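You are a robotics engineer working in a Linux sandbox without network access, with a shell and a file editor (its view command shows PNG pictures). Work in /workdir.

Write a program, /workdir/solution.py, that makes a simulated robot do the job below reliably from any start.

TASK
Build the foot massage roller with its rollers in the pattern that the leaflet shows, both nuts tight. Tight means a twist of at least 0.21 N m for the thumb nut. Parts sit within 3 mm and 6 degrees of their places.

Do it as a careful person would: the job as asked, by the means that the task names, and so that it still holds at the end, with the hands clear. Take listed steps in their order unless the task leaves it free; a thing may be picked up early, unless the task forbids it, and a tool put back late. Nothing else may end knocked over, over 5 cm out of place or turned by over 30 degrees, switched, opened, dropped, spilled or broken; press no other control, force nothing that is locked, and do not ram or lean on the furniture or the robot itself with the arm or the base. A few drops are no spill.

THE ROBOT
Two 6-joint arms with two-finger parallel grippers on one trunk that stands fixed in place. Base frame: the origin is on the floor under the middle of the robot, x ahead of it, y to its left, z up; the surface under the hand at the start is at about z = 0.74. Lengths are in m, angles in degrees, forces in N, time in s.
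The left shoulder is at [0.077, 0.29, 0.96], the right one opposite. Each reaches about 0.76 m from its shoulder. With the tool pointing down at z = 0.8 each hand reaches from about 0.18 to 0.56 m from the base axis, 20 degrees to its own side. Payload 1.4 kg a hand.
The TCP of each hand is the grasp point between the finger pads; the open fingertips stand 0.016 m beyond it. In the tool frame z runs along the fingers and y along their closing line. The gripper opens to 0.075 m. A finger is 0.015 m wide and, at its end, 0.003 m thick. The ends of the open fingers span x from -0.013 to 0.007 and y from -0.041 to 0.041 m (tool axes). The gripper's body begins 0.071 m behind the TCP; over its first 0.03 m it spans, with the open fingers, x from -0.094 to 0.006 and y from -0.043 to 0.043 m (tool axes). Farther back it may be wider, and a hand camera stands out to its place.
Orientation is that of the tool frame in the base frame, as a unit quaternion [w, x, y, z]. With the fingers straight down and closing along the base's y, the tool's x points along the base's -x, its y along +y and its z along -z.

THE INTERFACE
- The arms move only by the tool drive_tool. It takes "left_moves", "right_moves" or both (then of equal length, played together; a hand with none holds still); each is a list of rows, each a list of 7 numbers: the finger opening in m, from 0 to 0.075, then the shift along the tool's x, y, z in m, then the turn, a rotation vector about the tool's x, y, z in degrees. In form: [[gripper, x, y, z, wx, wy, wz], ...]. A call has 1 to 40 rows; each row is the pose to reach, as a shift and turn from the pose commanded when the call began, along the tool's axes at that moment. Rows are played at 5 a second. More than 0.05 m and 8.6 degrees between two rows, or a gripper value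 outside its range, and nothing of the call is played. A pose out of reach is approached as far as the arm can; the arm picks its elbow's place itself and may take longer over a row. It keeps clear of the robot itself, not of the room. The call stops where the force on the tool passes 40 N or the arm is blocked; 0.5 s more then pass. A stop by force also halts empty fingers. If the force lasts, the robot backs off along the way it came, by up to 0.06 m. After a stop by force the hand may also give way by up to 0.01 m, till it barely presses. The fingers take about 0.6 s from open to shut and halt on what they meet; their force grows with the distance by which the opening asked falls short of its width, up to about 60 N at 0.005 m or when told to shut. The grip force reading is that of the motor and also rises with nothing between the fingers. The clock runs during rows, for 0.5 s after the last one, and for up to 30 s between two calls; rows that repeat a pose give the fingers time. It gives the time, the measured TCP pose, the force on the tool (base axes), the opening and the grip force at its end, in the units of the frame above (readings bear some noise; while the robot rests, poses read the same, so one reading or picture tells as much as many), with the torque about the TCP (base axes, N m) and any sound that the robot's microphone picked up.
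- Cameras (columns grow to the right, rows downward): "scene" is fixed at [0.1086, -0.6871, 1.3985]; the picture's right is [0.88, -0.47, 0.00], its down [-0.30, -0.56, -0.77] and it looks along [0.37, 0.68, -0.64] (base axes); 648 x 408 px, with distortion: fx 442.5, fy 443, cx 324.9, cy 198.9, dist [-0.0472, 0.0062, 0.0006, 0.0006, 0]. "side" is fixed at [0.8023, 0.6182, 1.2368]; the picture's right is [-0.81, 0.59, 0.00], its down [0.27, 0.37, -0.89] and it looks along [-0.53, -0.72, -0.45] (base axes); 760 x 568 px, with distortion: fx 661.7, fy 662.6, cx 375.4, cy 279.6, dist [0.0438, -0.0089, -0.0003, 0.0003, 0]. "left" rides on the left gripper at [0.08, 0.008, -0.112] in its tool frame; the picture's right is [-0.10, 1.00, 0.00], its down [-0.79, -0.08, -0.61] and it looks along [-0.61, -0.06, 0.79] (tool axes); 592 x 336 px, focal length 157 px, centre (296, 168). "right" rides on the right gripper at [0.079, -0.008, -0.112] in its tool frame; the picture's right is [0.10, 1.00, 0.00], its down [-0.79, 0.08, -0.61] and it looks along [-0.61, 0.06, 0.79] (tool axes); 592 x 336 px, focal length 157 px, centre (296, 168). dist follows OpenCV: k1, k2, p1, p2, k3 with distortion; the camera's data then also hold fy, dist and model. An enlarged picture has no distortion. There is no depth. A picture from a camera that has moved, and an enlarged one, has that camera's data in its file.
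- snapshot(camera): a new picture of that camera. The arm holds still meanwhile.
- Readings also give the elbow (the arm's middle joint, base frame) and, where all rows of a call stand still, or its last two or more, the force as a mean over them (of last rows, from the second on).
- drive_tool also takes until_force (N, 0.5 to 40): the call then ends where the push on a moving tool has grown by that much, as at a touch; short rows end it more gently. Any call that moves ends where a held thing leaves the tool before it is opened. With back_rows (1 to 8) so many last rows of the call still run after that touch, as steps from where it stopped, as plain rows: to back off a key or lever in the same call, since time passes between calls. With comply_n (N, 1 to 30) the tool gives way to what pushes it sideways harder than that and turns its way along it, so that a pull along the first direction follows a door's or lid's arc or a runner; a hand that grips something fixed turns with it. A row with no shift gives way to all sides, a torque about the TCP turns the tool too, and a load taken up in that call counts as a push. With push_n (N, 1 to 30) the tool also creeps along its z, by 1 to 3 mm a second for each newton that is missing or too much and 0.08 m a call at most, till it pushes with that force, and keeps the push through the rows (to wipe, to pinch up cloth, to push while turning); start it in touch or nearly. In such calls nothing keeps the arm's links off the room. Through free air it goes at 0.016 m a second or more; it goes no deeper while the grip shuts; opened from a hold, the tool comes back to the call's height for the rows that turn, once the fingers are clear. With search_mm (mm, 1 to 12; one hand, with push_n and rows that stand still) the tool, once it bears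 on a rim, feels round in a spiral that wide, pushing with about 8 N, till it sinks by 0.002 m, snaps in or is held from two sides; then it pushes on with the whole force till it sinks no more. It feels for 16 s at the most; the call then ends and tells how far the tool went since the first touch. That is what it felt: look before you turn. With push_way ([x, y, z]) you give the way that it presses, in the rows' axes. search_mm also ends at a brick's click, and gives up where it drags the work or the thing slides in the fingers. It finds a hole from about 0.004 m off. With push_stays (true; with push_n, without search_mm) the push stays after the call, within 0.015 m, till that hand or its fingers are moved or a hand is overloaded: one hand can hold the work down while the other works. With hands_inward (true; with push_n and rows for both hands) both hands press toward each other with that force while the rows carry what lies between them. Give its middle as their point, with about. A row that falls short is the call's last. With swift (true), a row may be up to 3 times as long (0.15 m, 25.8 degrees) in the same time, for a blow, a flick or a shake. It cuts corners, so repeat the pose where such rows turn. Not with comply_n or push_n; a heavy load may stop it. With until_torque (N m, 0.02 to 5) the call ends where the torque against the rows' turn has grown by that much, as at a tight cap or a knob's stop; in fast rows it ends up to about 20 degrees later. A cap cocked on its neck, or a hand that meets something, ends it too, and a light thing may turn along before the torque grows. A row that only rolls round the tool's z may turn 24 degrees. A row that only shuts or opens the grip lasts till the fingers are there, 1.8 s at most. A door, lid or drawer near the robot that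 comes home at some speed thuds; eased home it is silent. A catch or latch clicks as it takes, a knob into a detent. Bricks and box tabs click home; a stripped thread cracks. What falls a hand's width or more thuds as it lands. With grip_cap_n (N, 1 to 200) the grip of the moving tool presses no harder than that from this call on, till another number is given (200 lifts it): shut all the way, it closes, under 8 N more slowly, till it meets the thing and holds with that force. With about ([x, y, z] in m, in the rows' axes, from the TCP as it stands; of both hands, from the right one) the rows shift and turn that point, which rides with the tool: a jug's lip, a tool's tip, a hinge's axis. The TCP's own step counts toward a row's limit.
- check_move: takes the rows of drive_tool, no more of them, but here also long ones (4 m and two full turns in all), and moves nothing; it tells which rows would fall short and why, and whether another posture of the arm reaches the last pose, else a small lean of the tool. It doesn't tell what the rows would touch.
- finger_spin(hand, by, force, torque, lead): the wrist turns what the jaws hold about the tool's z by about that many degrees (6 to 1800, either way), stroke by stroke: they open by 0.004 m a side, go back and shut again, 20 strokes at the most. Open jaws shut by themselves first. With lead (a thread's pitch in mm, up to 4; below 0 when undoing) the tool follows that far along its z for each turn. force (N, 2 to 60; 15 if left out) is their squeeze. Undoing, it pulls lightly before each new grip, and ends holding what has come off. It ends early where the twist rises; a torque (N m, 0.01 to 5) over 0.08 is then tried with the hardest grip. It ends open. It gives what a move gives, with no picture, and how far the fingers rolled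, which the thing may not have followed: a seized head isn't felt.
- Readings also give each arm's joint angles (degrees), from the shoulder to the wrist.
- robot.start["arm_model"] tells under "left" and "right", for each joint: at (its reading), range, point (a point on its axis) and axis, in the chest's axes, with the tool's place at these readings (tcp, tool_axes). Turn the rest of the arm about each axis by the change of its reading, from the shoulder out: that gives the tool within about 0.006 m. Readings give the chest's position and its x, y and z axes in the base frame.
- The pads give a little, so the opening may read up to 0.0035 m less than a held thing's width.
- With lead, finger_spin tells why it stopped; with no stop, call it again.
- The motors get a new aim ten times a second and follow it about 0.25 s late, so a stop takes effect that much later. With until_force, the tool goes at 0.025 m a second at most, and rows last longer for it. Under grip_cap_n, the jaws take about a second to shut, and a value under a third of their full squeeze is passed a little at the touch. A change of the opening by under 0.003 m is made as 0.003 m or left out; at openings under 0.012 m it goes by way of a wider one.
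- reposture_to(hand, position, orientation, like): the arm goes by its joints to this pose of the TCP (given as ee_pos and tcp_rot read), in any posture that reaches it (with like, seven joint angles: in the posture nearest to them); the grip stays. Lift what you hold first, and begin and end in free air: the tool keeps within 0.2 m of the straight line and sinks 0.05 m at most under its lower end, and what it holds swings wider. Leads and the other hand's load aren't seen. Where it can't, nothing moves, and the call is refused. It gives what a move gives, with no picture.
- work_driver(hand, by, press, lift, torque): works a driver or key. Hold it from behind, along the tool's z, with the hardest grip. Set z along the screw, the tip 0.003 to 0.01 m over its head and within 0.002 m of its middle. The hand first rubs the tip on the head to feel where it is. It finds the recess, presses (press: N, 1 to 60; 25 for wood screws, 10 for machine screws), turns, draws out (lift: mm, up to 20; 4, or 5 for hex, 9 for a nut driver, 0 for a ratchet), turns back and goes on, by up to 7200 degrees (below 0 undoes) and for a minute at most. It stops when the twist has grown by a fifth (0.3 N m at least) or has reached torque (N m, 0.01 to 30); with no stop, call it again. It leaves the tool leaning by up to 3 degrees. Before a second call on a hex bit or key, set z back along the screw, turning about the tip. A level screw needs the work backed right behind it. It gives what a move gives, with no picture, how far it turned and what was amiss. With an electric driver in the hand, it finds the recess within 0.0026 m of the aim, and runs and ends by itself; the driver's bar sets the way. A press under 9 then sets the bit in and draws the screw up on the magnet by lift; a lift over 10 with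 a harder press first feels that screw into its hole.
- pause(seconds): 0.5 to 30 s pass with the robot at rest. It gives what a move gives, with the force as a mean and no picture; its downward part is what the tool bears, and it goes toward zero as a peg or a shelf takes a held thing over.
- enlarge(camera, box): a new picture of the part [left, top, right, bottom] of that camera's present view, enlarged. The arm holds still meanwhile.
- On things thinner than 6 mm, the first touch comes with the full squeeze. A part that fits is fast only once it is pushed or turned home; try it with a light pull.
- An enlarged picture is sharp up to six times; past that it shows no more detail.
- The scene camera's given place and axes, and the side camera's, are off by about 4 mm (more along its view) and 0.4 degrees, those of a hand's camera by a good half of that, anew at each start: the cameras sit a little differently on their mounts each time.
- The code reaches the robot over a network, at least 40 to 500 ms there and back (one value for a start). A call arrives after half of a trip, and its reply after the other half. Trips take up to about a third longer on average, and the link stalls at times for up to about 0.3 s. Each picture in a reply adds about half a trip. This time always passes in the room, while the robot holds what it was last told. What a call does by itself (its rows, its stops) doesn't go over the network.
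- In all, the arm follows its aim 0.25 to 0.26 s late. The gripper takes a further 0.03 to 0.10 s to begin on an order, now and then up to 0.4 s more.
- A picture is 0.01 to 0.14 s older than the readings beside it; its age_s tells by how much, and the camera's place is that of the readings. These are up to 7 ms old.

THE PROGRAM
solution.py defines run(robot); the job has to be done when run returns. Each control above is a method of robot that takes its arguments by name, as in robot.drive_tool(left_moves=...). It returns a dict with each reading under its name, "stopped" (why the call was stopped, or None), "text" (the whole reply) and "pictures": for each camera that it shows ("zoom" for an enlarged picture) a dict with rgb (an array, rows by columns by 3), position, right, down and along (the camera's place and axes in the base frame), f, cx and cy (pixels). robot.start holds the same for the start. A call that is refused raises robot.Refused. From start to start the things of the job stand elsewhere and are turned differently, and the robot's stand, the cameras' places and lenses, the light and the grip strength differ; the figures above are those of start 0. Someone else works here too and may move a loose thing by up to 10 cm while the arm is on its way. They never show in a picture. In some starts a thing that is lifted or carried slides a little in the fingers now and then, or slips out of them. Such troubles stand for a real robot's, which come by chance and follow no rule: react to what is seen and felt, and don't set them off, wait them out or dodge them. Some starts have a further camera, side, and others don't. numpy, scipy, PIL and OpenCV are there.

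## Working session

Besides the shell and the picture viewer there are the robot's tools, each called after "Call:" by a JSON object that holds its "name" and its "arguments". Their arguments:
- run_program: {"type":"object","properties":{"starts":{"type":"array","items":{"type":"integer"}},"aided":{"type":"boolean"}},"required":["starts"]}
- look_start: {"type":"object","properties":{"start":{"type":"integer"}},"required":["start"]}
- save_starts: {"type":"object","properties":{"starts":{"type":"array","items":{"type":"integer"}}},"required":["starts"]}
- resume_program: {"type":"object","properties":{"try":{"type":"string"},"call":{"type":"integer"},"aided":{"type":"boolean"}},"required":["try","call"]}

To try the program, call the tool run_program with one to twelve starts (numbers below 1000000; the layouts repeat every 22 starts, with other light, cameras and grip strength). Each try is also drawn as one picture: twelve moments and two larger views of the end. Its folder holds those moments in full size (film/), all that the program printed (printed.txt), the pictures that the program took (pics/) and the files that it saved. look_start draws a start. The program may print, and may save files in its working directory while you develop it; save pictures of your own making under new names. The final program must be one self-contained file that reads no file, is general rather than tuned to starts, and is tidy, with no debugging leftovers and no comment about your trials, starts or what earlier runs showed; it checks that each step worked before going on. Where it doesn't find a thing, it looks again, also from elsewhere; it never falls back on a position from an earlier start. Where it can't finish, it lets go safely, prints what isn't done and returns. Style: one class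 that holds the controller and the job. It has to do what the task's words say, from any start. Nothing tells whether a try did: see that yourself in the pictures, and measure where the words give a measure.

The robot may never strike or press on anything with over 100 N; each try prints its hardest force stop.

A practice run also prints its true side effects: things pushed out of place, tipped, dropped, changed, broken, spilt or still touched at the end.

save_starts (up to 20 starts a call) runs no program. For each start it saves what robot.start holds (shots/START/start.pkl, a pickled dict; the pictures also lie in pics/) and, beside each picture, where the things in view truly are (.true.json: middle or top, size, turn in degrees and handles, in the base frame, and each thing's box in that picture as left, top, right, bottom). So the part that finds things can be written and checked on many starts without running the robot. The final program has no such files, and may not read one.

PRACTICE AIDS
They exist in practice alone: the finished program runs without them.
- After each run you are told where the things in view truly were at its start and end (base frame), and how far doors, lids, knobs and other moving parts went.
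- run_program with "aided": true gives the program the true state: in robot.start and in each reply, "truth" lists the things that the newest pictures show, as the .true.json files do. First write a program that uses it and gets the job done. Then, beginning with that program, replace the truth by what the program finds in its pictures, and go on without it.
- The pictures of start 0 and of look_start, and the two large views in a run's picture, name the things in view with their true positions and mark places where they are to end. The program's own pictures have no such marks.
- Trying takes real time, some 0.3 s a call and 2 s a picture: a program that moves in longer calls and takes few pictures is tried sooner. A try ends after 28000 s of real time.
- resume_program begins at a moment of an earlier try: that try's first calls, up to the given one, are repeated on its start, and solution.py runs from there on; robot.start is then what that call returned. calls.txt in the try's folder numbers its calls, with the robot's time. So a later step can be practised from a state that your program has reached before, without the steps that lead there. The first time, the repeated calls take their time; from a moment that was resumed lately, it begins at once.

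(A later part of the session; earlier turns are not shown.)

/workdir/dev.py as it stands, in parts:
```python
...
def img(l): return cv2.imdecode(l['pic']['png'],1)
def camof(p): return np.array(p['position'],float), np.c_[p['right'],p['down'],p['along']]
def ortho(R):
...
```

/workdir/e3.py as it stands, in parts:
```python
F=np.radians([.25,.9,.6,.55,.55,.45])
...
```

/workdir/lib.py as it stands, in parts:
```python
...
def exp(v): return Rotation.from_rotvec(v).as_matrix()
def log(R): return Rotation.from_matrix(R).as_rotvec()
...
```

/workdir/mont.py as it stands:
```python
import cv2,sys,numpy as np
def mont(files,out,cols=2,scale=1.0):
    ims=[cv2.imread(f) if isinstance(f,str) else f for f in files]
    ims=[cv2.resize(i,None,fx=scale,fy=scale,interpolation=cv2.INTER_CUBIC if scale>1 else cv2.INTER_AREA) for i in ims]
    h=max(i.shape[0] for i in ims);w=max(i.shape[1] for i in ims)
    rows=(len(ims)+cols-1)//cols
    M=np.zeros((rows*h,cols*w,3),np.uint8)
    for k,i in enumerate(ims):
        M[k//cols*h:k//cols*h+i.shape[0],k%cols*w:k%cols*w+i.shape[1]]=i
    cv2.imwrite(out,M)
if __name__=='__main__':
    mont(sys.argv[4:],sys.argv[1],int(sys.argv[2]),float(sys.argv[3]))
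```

View /workdir/tmp/m1.png

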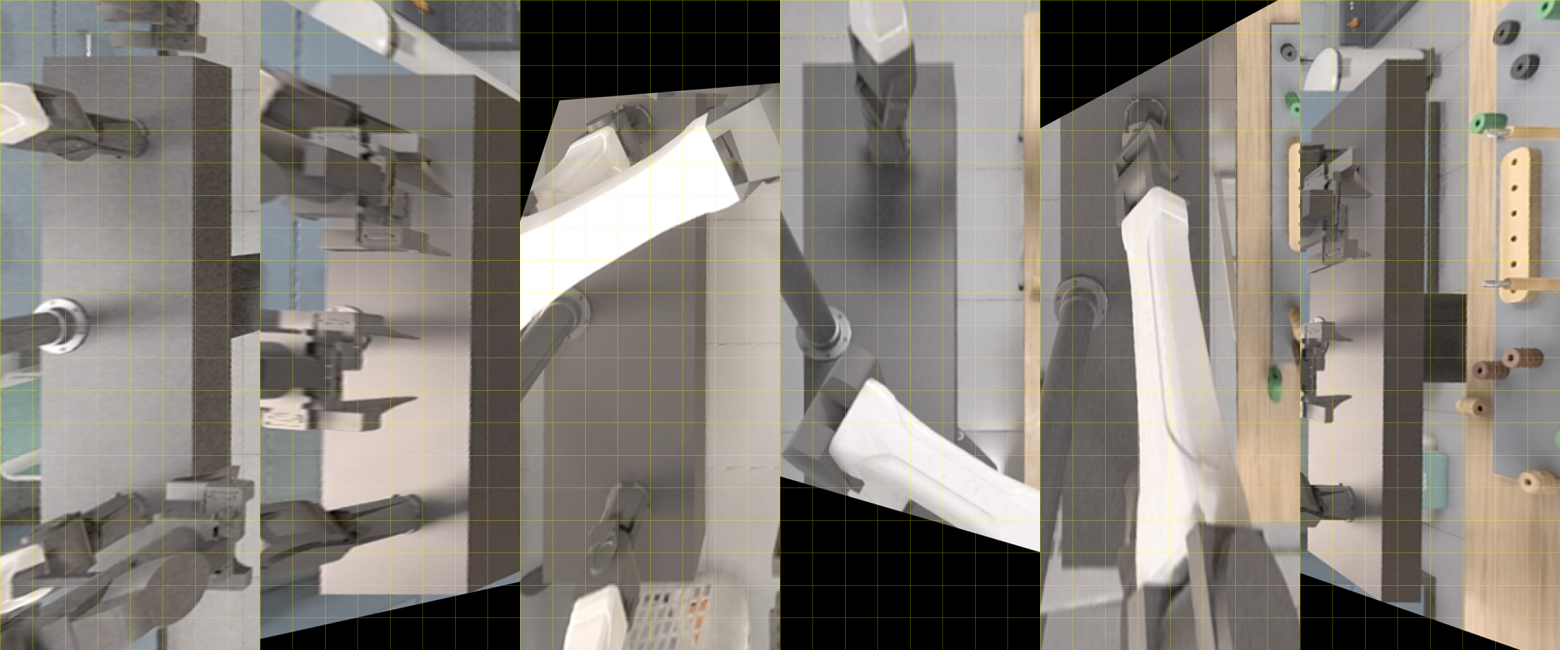

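```bash
mkdir -p /workdir/src; cd /workdir; cat > src/a_geometry.py <<'E'
"""Builds the foot massage roller: axles, three layers of rollers, top rail and thumb nuts.

Every thing is a body of known shape whose outline is fitted to the pictures. The same fits
calibrate the cameras and the arms, whose readings are off by millimetres and degrees.
Lengths are in metres; angles are in radians unless they are called yaw, tilt or degrees.
"""
import itertools
import math
from functools import lru_cache
from types import SimpleNamespace as Record

import cv2
import numpy as np
from scipy.spatial import ConvexHull
from scipy.spatial.transform import Rotation

X, Y, Z = np.eye(3)

# ---------------------------------------------------------------------------- the kit

TABLE_Z = 0.740
BOARD_Z = 0.752
BASE_TOP = 0.770
SHOULDER_Z = 0.8675
STUD_TOP = 0.894
AXLE_SEATS = (0.051, 0.017, -0.017, -0.051)
STUD_SEATS = (0.086, -0.086)
RACK_SEATS = (0.072, 0.024, -0.024, -0.072)
ROLLERS = ("ribbed", "fluted", "knobbly")

# How the inside of an edge differs from its outside, as a direction in log colour.
ANY, DARK, COOL = range(3)
TONES = np.array([[0, 0, 0], [-0.58, -0.58, -0.58], [-1.2, 0, 1.2]], np.float32)


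def piece(half, corner=0.0, at=(0, 0, 0), rings=(), sides=(), rim=None, holes=(), bore=0.0):
    """An upright prism with rounded corners, and the edges by which it is recognised.

    rings: (height, radius, first degree, last degree, samples, tone), 0 degrees facing the eye.
    sides: (lowest, highest, radius, samples). rim: the tone of a flat piece's outline.
    """
    marks = [(h, r, a, 0, tone) for h, r, a0, a1, n, tone in rings for a in np.linspace(a0, a1, n)]
    marks += [(h, r, a, 1, ANY) for h0, h1, r, n in sides for h in np.linspace(h0, h1, n)
              for a in (-90, 90)]
    return Record(half=np.array(half), corner=corner, at=np.array(at, float),
                  marks=np.array(marks), rim=rim, holes=holes, bore=bore)


def turned(radius, half_length, **more):
    return piece((radius, radius, half_length), radius, **more)


SHAPES = {
    "ribbed": [turned(0.014, 0.016, sides=[(-0.0128, 0.0128, 0.0139, 5)], rings=[
        (0.016, 0.012, 135, 225, 6, ANY), (0.016, 0.012, -50, 50, 6, ANY),
        (0.015, 0.0044, 60, 300, 9, DARK), (-0.0136, 0.014, -60, 60, 7, ANY)])],
    "fluted": [turned(0.014, 0.016, sides=[(-0.007, 0.007, 0.0138, 5)], rings=[
        (0.016, 0.0132, 105, 255, 7, ANY), (0.016, 0.0132, -60, 60, 6, ANY),
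        (0.015, 0.0044, 60, 300, 9, DARK), (-0.016, 0.0132, -60, 60, 7, ANY)])],
    "knobbly": [turned(0.014, 0.016, sides=[(-0.012, 0.012, 0.0133, 4)], rings=[
        (0.016, 0.0126, 110, 250, 7, ANY), (0.016, 0.0126, -60, 60, 6, ANY),
        (0.015, 0.0044, 60, 300, 9, DARK), (-0.016, 0.0126, -50, 50, 7, ANY)])],
    "nut": [turned(0.015, 0.007, sides=[(-0.004, 0.004, 0.015, 3)], rings=[
        (0.007, 0.015, 105, 255, 9, ANY), (0.007, 0.015, -60, 60, 6, ANY),
        (0.006, 0.0043, 60, 300, 9, DARK), (-0.007, 0.015, -70, 70, 9, ANY)])],
    "axle": [turned(0.004, 0.062, sides=[(-0.057, 0.057, 0.004, 20)], rings=[
        (0.062, 0.0022, 140, 220, 4, ANY), (-0.0595, 0.004, 40, 65, 2, ANY),
        (-0.0595, 0.004, -65, -40, 2, ANY), (-0.062, 0.0022, -30, 30, 3, ANY)])],
    "rail": [piece((0.022, 0.102, 0.008), 0.016, rim=ANY, holes=AXLE_SEATS + STUD_SEATS,
                   bore=0.0045)],
    "frame": [piece((0.022, 0.102, 0.009), 0.016, (0, 0, -0.009), rim=ANY, holes=AXLE_SEATS,
                    bore=0.0041)]
    + [turned(0.007, 0.04875, at=(0, y, 0.04875), sides=[(-0.044, 0.044, 0.007, 12)],
              rings=[(0.04875, 0.007, -130, 130, 9, ANY)]) for y in STUD_SEATS]
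    + [turned(0.004, 0.01325, at=(0, y, 0.11075), sides=[(-0.01, 0.0, 0.004, 3)])
       for y in STUD_SEATS],
    "rack": [piece((0.014, 0.09, 0.015), 0.003, rim=DARK)],
    "board": [piece((0.1325, 0.33, 0.006), 0.001, (-0.0225, 0, -0.006), rim=COOL)]
    + [piece((0.006, 0.012, 0.006), at=(x, y, 0.006)) for x in (-0.0285, 0.0285)
       for y in (-0.068, 0.068)]
    + [piece((0.013, 0.006, 0.006), at=(0, y, 0.006)) for y in (-0.1085, 0.1085)],
    "plate": [piece((0.122, 0.43, 0.034))],
    "mast": [turned(0.04, 0.5)],
    "cloth": [turned(0.085, 0.025)],
    "leaflet": [piece((0.21, 0.15, 0.004))],
}


def body(kind, p, R=np.eye(3), cov=None):
    """A thing with its pose; cov is that pose's uncertainty, or None if fits may not move it."""
    return Record(kind=kind, p=np.array(p, float), R=np.array(R), cov=cov, support=0.0, seen=0)


# ---------------------------------------------------------------------------- rotations

def rot_x(a):
    c, s = math.cos(a), math.sin(a)
    return np.array([[1, 0, 0], [0, c, -s], [0, s, c]])


def rot_y(a):
    c, s = math.cos(a), math.sin(a)
    return np.array([[c, 0, s], [0, 1, 0], [-s, 0, c]])


def rot_z(a):
    c, s = math.cos(a), math.sin(a)
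    return np.array([[c, -s, 0], [s, c, 0], [0, 0, 1]])


def rotation(vector):
    return cv2.Rodrigues(np.array(vector, float))[0]


def rotvec(R):
    return Rotation.from_matrix(R).as_rotvec()


def norm(v):
    return np.linalg.norm(v, axis=-1)


def unit(v):
    return v / (norm(v)[..., None] + 1e-12)


def swing(a, b):
    """The least rotation that takes direction a to direction b."""
    axis = np.cross(a, b)
    return rotation(unit(axis) * math.atan2(norm(axis), np.dot(a, b)))


def difference(pose, other):
    """Shift and rotation vector that lead from other to pose."""
    return np.r_[pose[0] - other[0], rotvec(pose[1] @ other[1].T)]


def spread(shift, degrees, axes=np.eye(3)):
    """Covariance of a pose from its standard deviations along and about the given axes."""
    turn = np.kron(np.eye(2), axes)
    sigma = np.r_[np.ones(3) * shift, np.ones(3) * np.radians(degrees)]
    return turn @ np.diag(sigma ** 2 + 1e-12) @ turn.T


# ---------------------------------------------------------------------------- the arms

SIDE = {"left": 1.0, "right": -1.0}
TOOL_DOWN = np.diag([-1.0, 1.0, -1.0])
JOINT_LOW = np.radians([-148, -88, -88, -178, -88, -118])
JOINT_HIGH = np.radians([148, 118, 85, -2, 88, 118])
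LINKS = np.array([[0.02, 0, 0], [0, 0, 0.264], [0.245, 0, 0.06], [0, 0, -0.074], [0, 0, 0],
                  [-0.044, 0, -0.1663]])
JOINT_TURNS = (rot_z, rot_y, rot_y, rot_y, rot_x, rot_z)
JOINT_AXES = (2, 1, 1, 1, 0, 2)
LINK_WEIGHTS = np.array([0, 12, 9, 4.5, 3.5, 6])
MAX_GAP = 0.075


def attitude(yaw, tilt):
    """Tool axes with the fingers leaning ahead by tilt, toward yaw, closing level."""
    return rot_z(math.radians(yaw)) @ rot_y(-math.radians(tilt)) @ TOOL_DOWN


def arm_root(hand):
    return np.array([0.06, 0.3 * SIDE[hand], 0.96])


def chain(hand, joints):
    """Places of the six joints and the TCP, the joints' axes, and the tool's axes."""
    R, points, axes = np.eye(3), [arm_root(hand)], []
    for angle, turn, axis, link in zip(joints, JOINT_TURNS, JOINT_AXES, LINKS):
        R = R @ turn(angle)
        axes.append(R[:, axis])
        points.append(points[-1] + R @ link)
    return np.array(points), np.array(axes), R @ TOOL_DOWN


def forward(hand, joints):
    points, _, R = chain(hand, joints)
    return points[-1], R


def inverse(hand, p, R):
    """Joint angles for a tool pose; a pose too far away gives an elbow beyond its range."""
    G = R @ TOOL_DOWN
    wrist = p - G @ LINKS[5] - arm_root(hand)
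    base = math.atan2(wrist[1], wrist[0])
    M = rot_z(-base) @ G
    pitch = math.atan2(M[0, 2], M[2, 2])
    out = math.hypot(wrist[0], wrist[1]) - LINKS[0, 0] - LINKS[3, 2] * math.sin(pitch)
    up = wrist[2] - LINKS[3, 2] * math.cos(pitch)
    upper, fore = norm(LINKS[1:3])
    far = min(max(math.hypot(out, up), 0.05), upper + fore - 1e-6)
    shoulder = math.atan2(out, up) - math.acos((upper ** 2 + far ** 2 - fore ** 2) / (2 * upper * far))
    elbow = (math.pi / 2 + math.atan2(LINKS[2, 2], LINKS[2, 0])
             - math.acos((upper ** 2 + fore ** 2 - far ** 2) / (2 * upper * fore)))
    return np.array([base, shoulder, elbow, pitch - shoulder - elbow,
                     -math.asin(min(max(M[1, 2], -1), 1)), math.atan2(M[1, 0], M[1, 1])])


def joint_room(joints):
    """Degrees left to the nearest joint limit or to a stretched elbow."""
    stretched = joints[2] - math.radians(-58)
    return math.degrees(min((joints - JOINT_LOW).min(), (JOINT_HIGH - joints).min(), stretched))


def jacobian(hand, joints):
    points, axes, _ = chain(hand, joints)
    return np.r_[np.cross(axes, points[-1] - points[:-1]).T, axes.T]


def gravity_load(hand, joints):
    points, axes, _ = chain(hand, joints)
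    weights = np.triu(np.tile(LINK_WEIGHTS, (6, 1)))
    lever = weights @ ((points[:-1] + points[1:]) / 2) - weights.sum(1)[:, None] * points[:-1]
    return lever[:, 0] * axes[:, 1] - lever[:, 1] * axes[:, 0]


# An arm's errors: joint offsets, joint play, sag per load, root shift, camera shift and turn.
OFFSET, PLAY, SAG, ROOT, MOUNT, AIM = (slice(0, 6), slice(6, 12), slice(12, 18), slice(18, 21),
                                       slice(21, 24), slice(24, 27))
PLAY_SIGMA = np.radians([0.12, 0.05, 0.06, 0.08, 0.10, 0.08])
ERROR_SIGMA = np.r_[np.radians([0.8, 0.8, 0.8, 2.5, 2.5, 3.0]), PLAY_SIGMA,
                    np.radians([0.001, 0.06, 0.06, 0.5, 0.4, 0.3]), [0.008] * 3, [0.003] * 3,
                    np.radians([0.25] * 3)]


def joint_errors(hand, joints, errors):
    return errors[OFFSET] + errors[PLAY] + errors[SAG] * gravity_load(hand, joints)


def true_pose(hand, joints, errors):
    """Where the tool is when the joints read so."""
    p, R = forward(hand, joints + joint_errors(hand, joints, errors))
    return p + errors[ROOT], R


def joints_for(hand, pose, errors):
    """What the joints read when the tool is at this pose."""
    joints = inverse(hand, pose[0] - errors[ROOT], pose[1])
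    return joints - joint_errors(hand, joints - errors[OFFSET], errors)


# ---------------------------------------------------------------------------- solids

FACETS = 18
PRISM = np.array([[math.cos(a), math.sin(a), 0] for a in np.arange(16) * math.pi / 8] + [Z, -Z])

# Sections of a finger from its tip back: tool z, least tool x, thickness.
FINGER = ((0.016, -0.007, 0.003), (-0.015, -0.034, 0.007), (-0.032, -0.058, 0.013),
          (-0.056, -0.094, 0.022))
FINGER_FRONT = 0.007


def solids(bodies):
    """Each piece of the bodies as the planes (normal, offset) that bound it."""
    found = []
    for thing in bodies:
        normals = PRISM @ thing.R.T
        for part in SHAPES[thing.kind]:
            core = part.half - [part.corner, part.corner, 0]
            reach = np.abs(PRISM) @ core + part.corner * (PRISM[:, 2] == 0)
            found.append(np.c_[normals, -reach - normals @ (thing.p + thing.R @ part.at)])
    return np.array(found).reshape(-1, FACETS, 4)


def hull_planes(corners):
    planes = np.unique(ConvexHull(corners).equations.round(6), axis=0)
    return planes[np.arange(FACETS) % len(planes)]


def box_corners(*spans):
    return np.array(list(itertools.product(*spans)))


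@lru_cache(maxsize=None)
def gripper_shape(gap_mm):
    """The hand in tool axes: bounding planes of its convex pieces and points on their edges."""
    inner = gap_mm / 2000
    blocks = []
    for side, sections in itertools.product((-1, 1), zip(FINGER, FINGER[1:])):
        blocks.append(np.array([(x, side * y, z) for z, back, thick in sections
                                for x in (back, FINGER_FRONT) for y in (inner, inner + thick)]))
    wide = max(0.046, inner + 0.022)
    blocks.append(box_corners((-0.094, 0.007), (-wide, wide), (-0.07, -0.058)))
    blocks.append(box_corners((-0.094, 0.006), (-0.046, 0.046), (-0.1, -0.07)))
    blocks.append(box_corners((-0.08, -0.01), (-0.034, 0.034), (-0.2, -0.1)))
    blocks.append(box_corners((0.07, 0.104), (-0.02, 0.02), (-0.14, -0.105)))
    points = []
    for corners in blocks:
        for i, j in itertools.combinations(range(8), 2):
            if i ^ j != 7:
                step = 0.006 if corners[:, 2].min() > -0.04 and i ^ j in (1, 2, 4) else 0.014
                count = 2 + int(norm(corners[i] - corners[j]) / step)
                points.append(np.linspace(corners[i], corners[j], count))
    return (np.array([hull_planes(corners) for corners in blocks]),
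            np.unique(np.concatenate(points).round(4), axis=0))


def moved_planes(planes, pose):
    normals = planes[..., :3] @ pose[1].T
    return np.concatenate([normals, (planes[..., 3] - normals @ pose[0])[..., None]], axis=-1)


def arm_solids(hand, joints):
    """The links from the root to the wrist, generously."""
    points = chain(hand, joints)[0]
    cube = box_corners(*[(-0.05, 0.05)] * 3)
    ends = [points[0] - 0.08 * Z, *points[1:5]]
    return np.array([hull_planes(np.r_[a + cube, b + cube]) for a, b in zip(ends, ends[1:])])


def distances(points, planes):
    """Distance of each point from the nearest solid; below zero inside one."""
    if not len(planes):
        return np.ones(len(points))
    flat = planes.transpose(1, 0, 2).reshape(-1, 4).astype(np.float32)
    height = flat[:, :3] @ points.T.astype(np.float32) + flat[:, 3:]
    return height.reshape(FACETS, len(planes), -1).max(0).min(0)


def in_sight(eye, points, planes, graze=0.0012):
    """Which points can be seen from the eye past the solids."""
    clear = np.ones(len(points), bool)
    rays = (points - eye).T
    for solid in planes:
        start = (solid[:, :3] @ eye + solid[:, 3] + graze)[:, None]
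        if start.max() > 0:
            rate = solid[:, :3] @ rays
            crossing = -start / np.where(np.abs(rate) < 1e-9, 1e-9, rate)
            enter = np.where(rate <= -1e-9, crossing, 0).max(0)
            leave = np.where(rate > -1e-9, crossing, 1).min(0)
            clear &= enter >= np.minimum(leave, 1)
    return clear

E
cat > src/b_vision.py <<'E'

# ---------------------------------------------------------------------------- outlines

def round_outline(part, centres, axis, eye):
    """Edge samples of a turned piece, for one centre or for many."""
    to_eye = eye - centres
    height = (to_eye @ axis)[..., None]
    radial = to_eye - height * axis
    up = (np.where(height < 0, -1, 1) * axis)[..., None, :]
    front = unit(radial)[..., None, :]
    across = np.cross(up, front)
    h, r, degrees, on_side, tone = part.marks.T
    narrowing = np.arcsin(np.minimum(part.corner / (norm(radial) + 1e-9), 0.8))[..., None]
    angle = (np.radians(degrees) - narrowing * np.sin(np.radians(degrees)))[..., None]
    outward = np.cos(angle) * front + np.sin(angle) * across
    tangent = np.where(on_side[:, None] > 0, up, np.cross(up, outward))
    points = centres[..., None, :] + h[:, None] * up + r[:, None] * outward
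    return points, tangent, outward, tone.astype(int)


def flat_outline(part, centre, R, eye):
    """Edge samples of a flat piece: its rims and the holes in its upper face."""
    (a, b, c), r = part.half, part.corner
    step = max(0.007, b / 25)
    flat = [((s * a, y, 0), s * X) for s in (-1, 1) for y in np.arange(r - b + 0.003, b - r, step)]
    flat += [((x, s * b, 0), s * Y) for s in (-1, 1) for x in np.arange(r - a + 0.002, a - r, step)]
    for angle in np.radians(np.arange(11.25, 360, 22.5)) if r > 0.01 else ():
        out = rot_z(angle)[:, 0]
        flat.append((np.sign(out) * [a - r, b - r, 0] + r * out, out))
    points, outward = np.array(flat).transpose(1, 0, 2)
    facing = np.sum((R.T @ (eye - centre) - points) * outward, axis=1) > 0
    upper = ~facing | (part.rim == ANY)
    points = np.r_[points[upper] + c * Z, points[facing] - c * Z]
    outward = np.r_[outward[upper], outward[facing]]
    tone = np.full(len(points), part.rim)
    for y in part.holes:
        points = np.r_[points, y * Y + c * Z + part.bore * PRISM[:16:2]]
        outward = np.r_[outward, PRISM[:16:2]]
        tone = np.r_[tone, [DARK] * 8]
    return centre + points @ R.T, np.cross(Z, outward) @ R.T, outward @ R.T, tone


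def outline(thing, eye):
    """Points on a body's edges with their tangents, outward directions and tones."""
    found = []
    for part in SHAPES[thing.kind]:
        centre = thing.p + thing.R @ part.at
        if len(part.marks):
            found.append(round_outline(part, centre, thing.R[:, 2], eye))
        elif part.rim is not None:
            found.append(flat_outline(part, centre, thing.R, eye))
    return [np.concatenate(column) for column in zip(*found)]


# ---------------------------------------------------------------------------- pictures

def picture(data):
    """A camera's reply as a picture without distortion, with pixel centres at whole numbers."""
    rgb = np.ascontiguousarray(data["rgb"])
    f, centre = data["f"], np.array([data["cx"], data["cy"]]) - 0.5
    if np.any(data.get("dist", 0)):
        lens = np.array([[f, 0, centre[0]], [0, data["fy"], centre[1]], [0, 0, 1]])
        plain = np.array([[f, 0, centre[0]], [0, f, centre[1]], [0, 0, 1]])
        rgb = cv2.undistort(rgb, lens, np.array(data["dist"], float), None, plain)
    return Record(rgb=rgb, f=f, centre=centre, size=np.array(rgb.shape[1::-1]), fields={})


def stated_pose(data):
    axes = np.c_[data["right"], data["down"], data["along"]]
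    return np.array(data["position"], float), Rotation.from_matrix(axes).as_matrix()


def project(pic, local):
    """Pixels of points that are given in the camera's axes."""
    return pic.centre + pic.f * local[..., :2] / np.maximum(local[..., 2:], 1e-4)


def within(pic, pixels, margin=3):
    return np.all((pixels > margin) & (pixels < pic.size - 1 - margin), axis=-1)


def image_direction(local, direction):
    return unit(direction[..., :2] * local[..., 2:] - local[..., :2] * direction[..., 2:])


def look_up(image, pixels):
    at = np.clip(pixels + 0.5, 0, np.array(image.shape[1::-1]) - 1).astype(int)
    return image[at[..., 1], at[..., 0]]


def edge_field(pic, blur):
    """Per pixel, the doubled angle of the edge's normal, of length 1 on a distinct edge."""
    if blur not in pic.fields:
        tones = cv2.GaussianBlur(np.log(pic.rgb + np.float32(25)), (0, 0), blur)
        gx, gy = (cv2.Sobel(tones, cv2.CV_32F, *order, scale=blur / 8) for order in ((1, 0), (0, 1)))
        xx, xy, yy = (gx * gx).sum(2), (gx * gy).sum(2), (gy * gy).sum(2)
        pic.fields[blur] = np.dstack([xx - yy, 2 * xy]) / (xx + yy + 0.06 ** 2)[..., None]
    return pic.fields[blur]


def agreement(pic, local, tangent, blur):
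    """How well edge samples (camera axes) lie along the picture's edges, and which are in it."""
    pixels = project(pic, local)
    field = look_up(edge_field(pic, blur), pixels)
    t = image_direction(local, tangent)
    score = (field[..., 0] * (t[..., 1] ** 2 - t[..., 0] ** 2)
             - field[..., 1] * 2 * t[..., 0] * t[..., 1])
    inside = within(pic, pixels)
    return score * inside, inside


def blur_for(pic, distance, tolerance):
    """The blur at which edges that are off by the tolerance still count."""
    return float(2 ** np.clip(round(math.log2(0.6 * tolerance * pic.f / distance)), 0, 4))


def find_edges(pic, pixels, normals, tone, reach):
    """Offset along each normal to the likeliest edge within reach, and that edge's weight."""
    half = int(min(1.6 * reach.max(), 60)) + 3
    steps = np.arange(-half, half + 1)
    line = pixels[:, None] + steps[:, None] * normals[:, None]
    along = (normals[:, ::-1] * [1, -1])[:, None]
    profile = np.mean([cv2.remap(pic.rgb, (line + k * along).astype(np.float32), None,
                                 cv2.INTER_LINEAR, borderMode=cv2.BORDER_REPLICATE)
                       for k in (-1.5, -0.5, 0.5, 1.5)], axis=0, dtype=np.float32)
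    kernel = np.array([[-0.25, -0.5, 0, 0.5, 0.25]], np.float32)
    slope = norm(cv2.filter2D(profile, -1, kernel))
    contrast = cv2.filter2D(np.log(profile + 25), -1, -kernel)
    strength = np.where((tone == ANY)[:, None], norm(contrast),
                        np.einsum("nsc,nc->ns", contrast, TONES[tone]))[:, 1:-1]
    before, here, after = slope[:, :-2], slope[:, 1:-1], slope[:, 2:]
    offset = steps[1:-1] + 0.5 * (before - after) / np.minimum(before - 2 * here + after, -1e-6)
    far = np.abs(offset) / reach[:, None]
    peak = (here >= before) & (here > after) & (strength > 0.045) & (far < 1.6)
    merit = peak * np.sqrt(np.clip(strength, 0, 0.5)) * np.exp(-0.5 * np.minimum(far, 9) ** 2)
    rows, best = np.arange(len(pixels)), merit.argmax(1)
    weight = peak[rows, best] * np.clip(strength[rows, best] / 0.15, 0, 1)
    return offset[rows, best] * (weight > 0), weight


def edge_residuals(view, pic, samples, reach):
    """Distances from samples to the edges found, as (points, sideways directions, distances,
    weights, noise), all in the room's axes and units."""
    points, tangent, outward, tone = samples
    local = (points - view.p) @ view.R
    keep = within(pic, project(pic, local))
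    if not keep.any():
        return None
    local = local[keep]
    normals = image_direction(local, tangent[keep] @ view.R)[:, ::-1] * [1, -1]
    inward = np.sum(normals * image_direction(local, outward[keep] @ view.R), axis=1) < 0
    normals[inward] *= -1
    sideways = np.c_[normals, -np.sum(normals * local[:, :2], axis=1) / local[:, 2]]
    pixel = local[:, 2] / pic.f / norm(sideways)
    offset, weight = find_edges(pic, project(pic, local), normals, tone[keep],
                                np.maximum(reach / pixel, 1.2))
    return (points[keep], unit(sideways) @ view.R.T, offset * pixel, weight,
            np.hypot(0.35 * pixel, 0.00015))


def fit(views, things, scenery, reaches):
    """Moves the views and things that have a covariance till outlines and pictures agree.

    Their covariances shrink accordingly, and each thing learns how many of its edge samples
    were in sight (seen) and what share of them was found (support).
    """
    free = [item for item in (*views, *things) if item.cov is not None]
    slot = {id(item): slice(6 * k, 6 * k + 6) for k, item in enumerate(free)}
    priors = [((item.p, item.R), np.linalg.inv(item.cov)) for item in free]
    for reach in reaches:
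        planes = solids({id(item): item for item in (*things, *scenery)}.values())
        blocks = [(None, np.zeros((0, 6 * len(free))), *np.zeros((3, 0)))]
        for view, thing in itertools.product(views, things):
            samples = outline(thing, view.p)
            visible = in_sight(view.p, samples[0], np.r_[planes, view.blockers])
            for pic in view.pictures:
                found = edge_residuals(view, pic, [column[visible] for column in samples], reach)
                if found:
                    points, sideways, *rest = found
                    rows = np.zeros((len(points), 6 * len(free)))
                    for item, sign in ((thing, 1), (view, -1)):
                        if item.cov is not None:
                            rows[:, slot[id(item)]] = sign * np.c_[
                                sideways, np.cross(points - item.p, sideways)]
                    blocks.append((thing, rows, *rest))
        rows, miss, weight, noise = (np.concatenate(column) for column in list(zip(*blocks))[1:])
        belief, pull = np.zeros((6 * len(free),) * 2), np.zeros(6 * len(free))
        for item, (pose, certainty) in zip(free, priors):
            belief[slot[id(item)], slot[id(item)]] = certainty
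            pull[slot[id(item)]] = certainty @ difference(pose, (item.p, item.R))
        step = np.zeros(6 * len(free))
        for width in reach * np.array([1, 0.5, 0.25, 0.12, 0.12]):
            outlier = ((miss - rows @ step) / np.hypot(width, 1.5 * noise)) ** 2
            weighted = rows.T * (weight / (1 + outlier) ** 2 / (2 * noise) ** 2)
            certainty = belief + weighted @ rows
            step = np.linalg.solve(certainty, pull + weighted @ miss)
        for item in free:
            change = step[slot[id(item)]]
            item.p, item.R = item.p + change[:3], rotation(change[3:]) @ item.R
    covariance = np.linalg.inv(certainty)
    for item in free:
        item.cov = covariance[slot[id(item)], slot[id(item)]]
    for thing in things:
        hits = [(weight > 0) & (np.abs(miss - rows @ step) < 0.0003 + 2 * noise)
                for owner, rows, miss, weight, noise in blocks if owner is thing]
        thing.seen = sum(map(len, hits))
        thing.support = sum(map(np.sum, hits)) / max(thing.seen, 1)


def visible_outline(view, things, scenery):
    points, tangent = (np.concatenate(column) for column in
                       list(zip(*[outline(thing, view.p) for thing in things]))[:2])
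    keep = in_sight(view.p, points, np.r_[solids([*things, *scenery]), view.blockers])
    return points[keep], tangent[keep]


def grid(*spans, step):
    """All combinations of offsets within plus and minus each span."""
    return box_corners(*[np.arange(-int(span / step), int(span / step) + 1) * step for span in spans])


def seek(views, things, scenery, shifts, turns, tolerance):
    """Shifts and turns the things together, about the first, to where they match best."""
    pivot = things[0].p
    total, count = np.zeros((2, len(turns), len(shifts)))
    for view in views:
        points, tangent = visible_outline(view, things, scenery)
        stride = 1 + len(points) // 150
        for (k, turn), pic in itertools.product(enumerate(turns), view.pictures):
            local = ((points[::stride] - pivot) @ turn.T + pivot - view.p) @ view.R
            score, inside = agreement(pic, local + (shifts @ view.R)[:, None],
                                      tangent[::stride] @ turn.T @ view.R,
                                      blur_for(pic, norm(pivot - view.p), tolerance))
            total[k] += score.sum(1)
            count[k] += inside.sum(1)
    merit = total / np.maximum(count, 0.7 * count.max() + 1)
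    k, best = np.unravel_index(merit.argmax(), merit.shape)
    for thing in things:
        thing.p, thing.R = pivot + turns[k] @ (thing.p - pivot) + shifts[best], turns[k] @ thing.R
    return merit[k, best]


def best_view_turn(view, things, pivot, span, step):
    """The turn of a view about the pivot, within span, that matches the things best."""
    points, tangent = (column[::2] for column in visible_outline(view, things, []))
    turns = Rotation.from_rotvec(grid(span, span, span, step=step)).as_matrix()
    pic = view.pictures[0]
    score, _ = agreement(pic, ((points - pivot) @ turns + pivot - view.p) @ view.R,
                         tangent @ turns @ view.R, blur_for(pic, 1, 1.5 * step))
    return turns[score.sum(1).argmax()]

E
cat > build.sh <<'E'
#!/bin/bash
cd /workdir; cat src/[a-z]_*.py > core.py
E
chmod +x build.sh; ./build.sh
cat > dv.py <<'E'
from core import *
import pickle,json,time,sys
from mont import mont
np.set_printoptions(precision=2,suppress=True,linewidth=200)
def load(run): return pickle.load(open(f'runs/{run}/log.pkl','rb'))
def data(p):
    p=dict(p);p['rgb']=cv2.imdecode(p['png'],1)[...,::-1];return p
def mkview(d,cov=None):
    p,R=stated_pose(d);return Record(p=p,R=R,cov=cov,pictures=[picture(d)],blockers=np.zeros((0,18,4)))
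def draw(view,things,scenery=(),k=0,s=1):
    pic=view.pictures[k];im=cv2.resize(pic.rgb[...,::-1],None,fx=s,fy=s,interpolation=cv2.INTER_CUBIC)
    if not things: return im
    P,T=visible_outline(view,things,scenery);l=(P-view.p)@view.R;u=project(pic,l);t=image_direction(l,T@view.R)
    for a,b,ok in zip((u+.5)*s-.5,t,within(pic,u)):
        if ok: cv2.line(im,tuple(((a-b*1.5)*16).astype(int)),tuple(((a+b*1.5)*16).astype(int)),(255,0,255),1,cv2.LINE_AA,4)
    return im
def truth(s):
    return json.load(open(f'shots/{s%22}/pics/000_scene.true.json'))['things']
def truth(s):
    import glob
    T={}
    for f in sorted(glob.glob(f'shots/{s%22}/pics/*.true.json')):
        for t in json.load(open(f))['things']: T[(t['name'],tuple(t['centre']))]=t
    return list(T.values())
def origin(s):
    ax=[t['centre'] for t in truth(s) if 'axle' in t['name']]
    return np.array([ax[0][0]-.08,max(a[1] for a in ax)+.15,0])
def fixture(o):
    return [body('frame',o+BASE_TOP*Z),body('board',o+BOARD_Z*Z),body('rack',o+[.08,-.222,BOARD_Z+.015])]
E
cat > tmp/a.py <<'E'
from dv import *
ims=[]
for s in range(22):
  d=pickle.load(open(f'shots/{s}/start.pkl','rb'))
  for cam in ('scene',):
    v=mkview(d['pictures'][cam]);F=fixture(np.array([.47,0,0]));t=time.time()
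    m=seek([v],F,[],grid(.16,.25,0,step=.012),[rot_z(a) for a in np.radians(np.arange(-15,16,3))],.012)
    m2=seek([v],F,[],grid(.012,.012,0,step=.003),[rot_z(a) for a in np.radians(np.arange(-3,3.1,.75))],.003)
    e=(F[0].p-origin(s))[:2]*1e3
    v.cov=spread(.005,.5);p0=(v.p,v.R);fit([v],F,[],[.006,.004,.002,.001])
    print(s,round(m,2),round(m2,2),e,np.degrees(rotvec(F[0].R))[2].round(1),[(f.seen,round(float(f.support),2)) for f in F],round(time.time()-t,1))
    if s in(0,5): ims.append(draw(v,F,s=1.5))
mont(ims,'tmp/m1.png',2)
E
./py tmp/a.py
```

```text
0 0.52 0.68 [5. 4.] 0.0 [(194, 0.88), (126, 0.44), (56, 0.86)] 0.5
1 0.54 0.62 [-8. -4.] 0.0 [(203, 0.86), (140, 0.91), (56, 0.89)] 0.5
2 0.5 0.59 [-4. -2.] 0.0 [(198, 0.89), (140, 0.6), (56, 0.75)] 0.5
3 0.57 0.67 [-1.  7.] 0.0 [(204, 0.83), (140, 0.91), (56, 0.86)] 0.5
4 0.5 0.63 [-5.  3.] 1.5 [(200, 0.9), (135, 0.58), (56, 0.68)] 0.3
5 0.54 0.62 [-5.  9.] 0.0 [(194, 0.86), (124, 0.42), (56, 0.98)] 0.3
6 0.59 0.67 [ 0. -5.] 0.8 [(199, 0.85), (138, 0.77), (56, 0.93)] 0.4
7 0.51 0.57 [4. 9.] 0.0 [(202, 0.94), (135, 0.54), (56, 0.73)] 0.4
8 0.6 0.65 [-5.  3.] 0.0 [(201, 0.82), (140, 0.56), (56, 0.89)] 0.3
9 0.56 0.69 [ 3. -2.] 0.0 [(198, 0.86), (138, 0.8), (56, 0.82)] 0.3
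10 0.52 0.65 [-1. -8.] 0.0 [(200, 0.91), (138, 0.9), (56, 0.8)] 0.3
11 0.49 0.66 [ 6. -1.] 0.0 [(201, 0.91), (140, 0.61), (56, 0.96)] 0.3
12 0.52 0.64 [ 0. -9.] 0.0 [(197, 0.82), (138, 0.42), (56, 0.79)] 0.4
13 0.5 0.66 [-1.  2.] 0.0 [(199, 0.89), (136, 0.56), (56, 0.88)] 0.4
14 0.5 0.63 [1. 0.] 0.0 [(200, 0.92), (138, 0.83), (56, 0.86)] 0.5
15 0.51 0.65 [4. 3.] 0.8 [(203, 0.93), (140, 0.6), (56, 0.88)] 0.5
16 0.49 0.66 [-12.  -6.] 0.0 [(197, 0.88), (138, 0.8), (56, 0.84)] 0.3
17 0.55 0.63 [1. 0.] 0.0 [(202, 0.88), (140, 0.95), (56, 0.86)] 0.5
18 0.55 0.65 [-5. -6.] 0.0 [(202, 0.81), (140, 0.91), (56, 0.93)] 0.5
19 0.48 0.69 [2. 0.] 0.0 [(202, 0.84), (140, 0.93), (56, 0.73)] 0.5
20 0.55 0.71 [-4.  0.] 0.0 [(202, 0.9), (140, 0.9), (56, 0.68)] 0.5
21 0.52 0.7 [16.  2.] 0.0 [(200, 0.86), (140, 0.85), (56, 0.84)] 0.5
```

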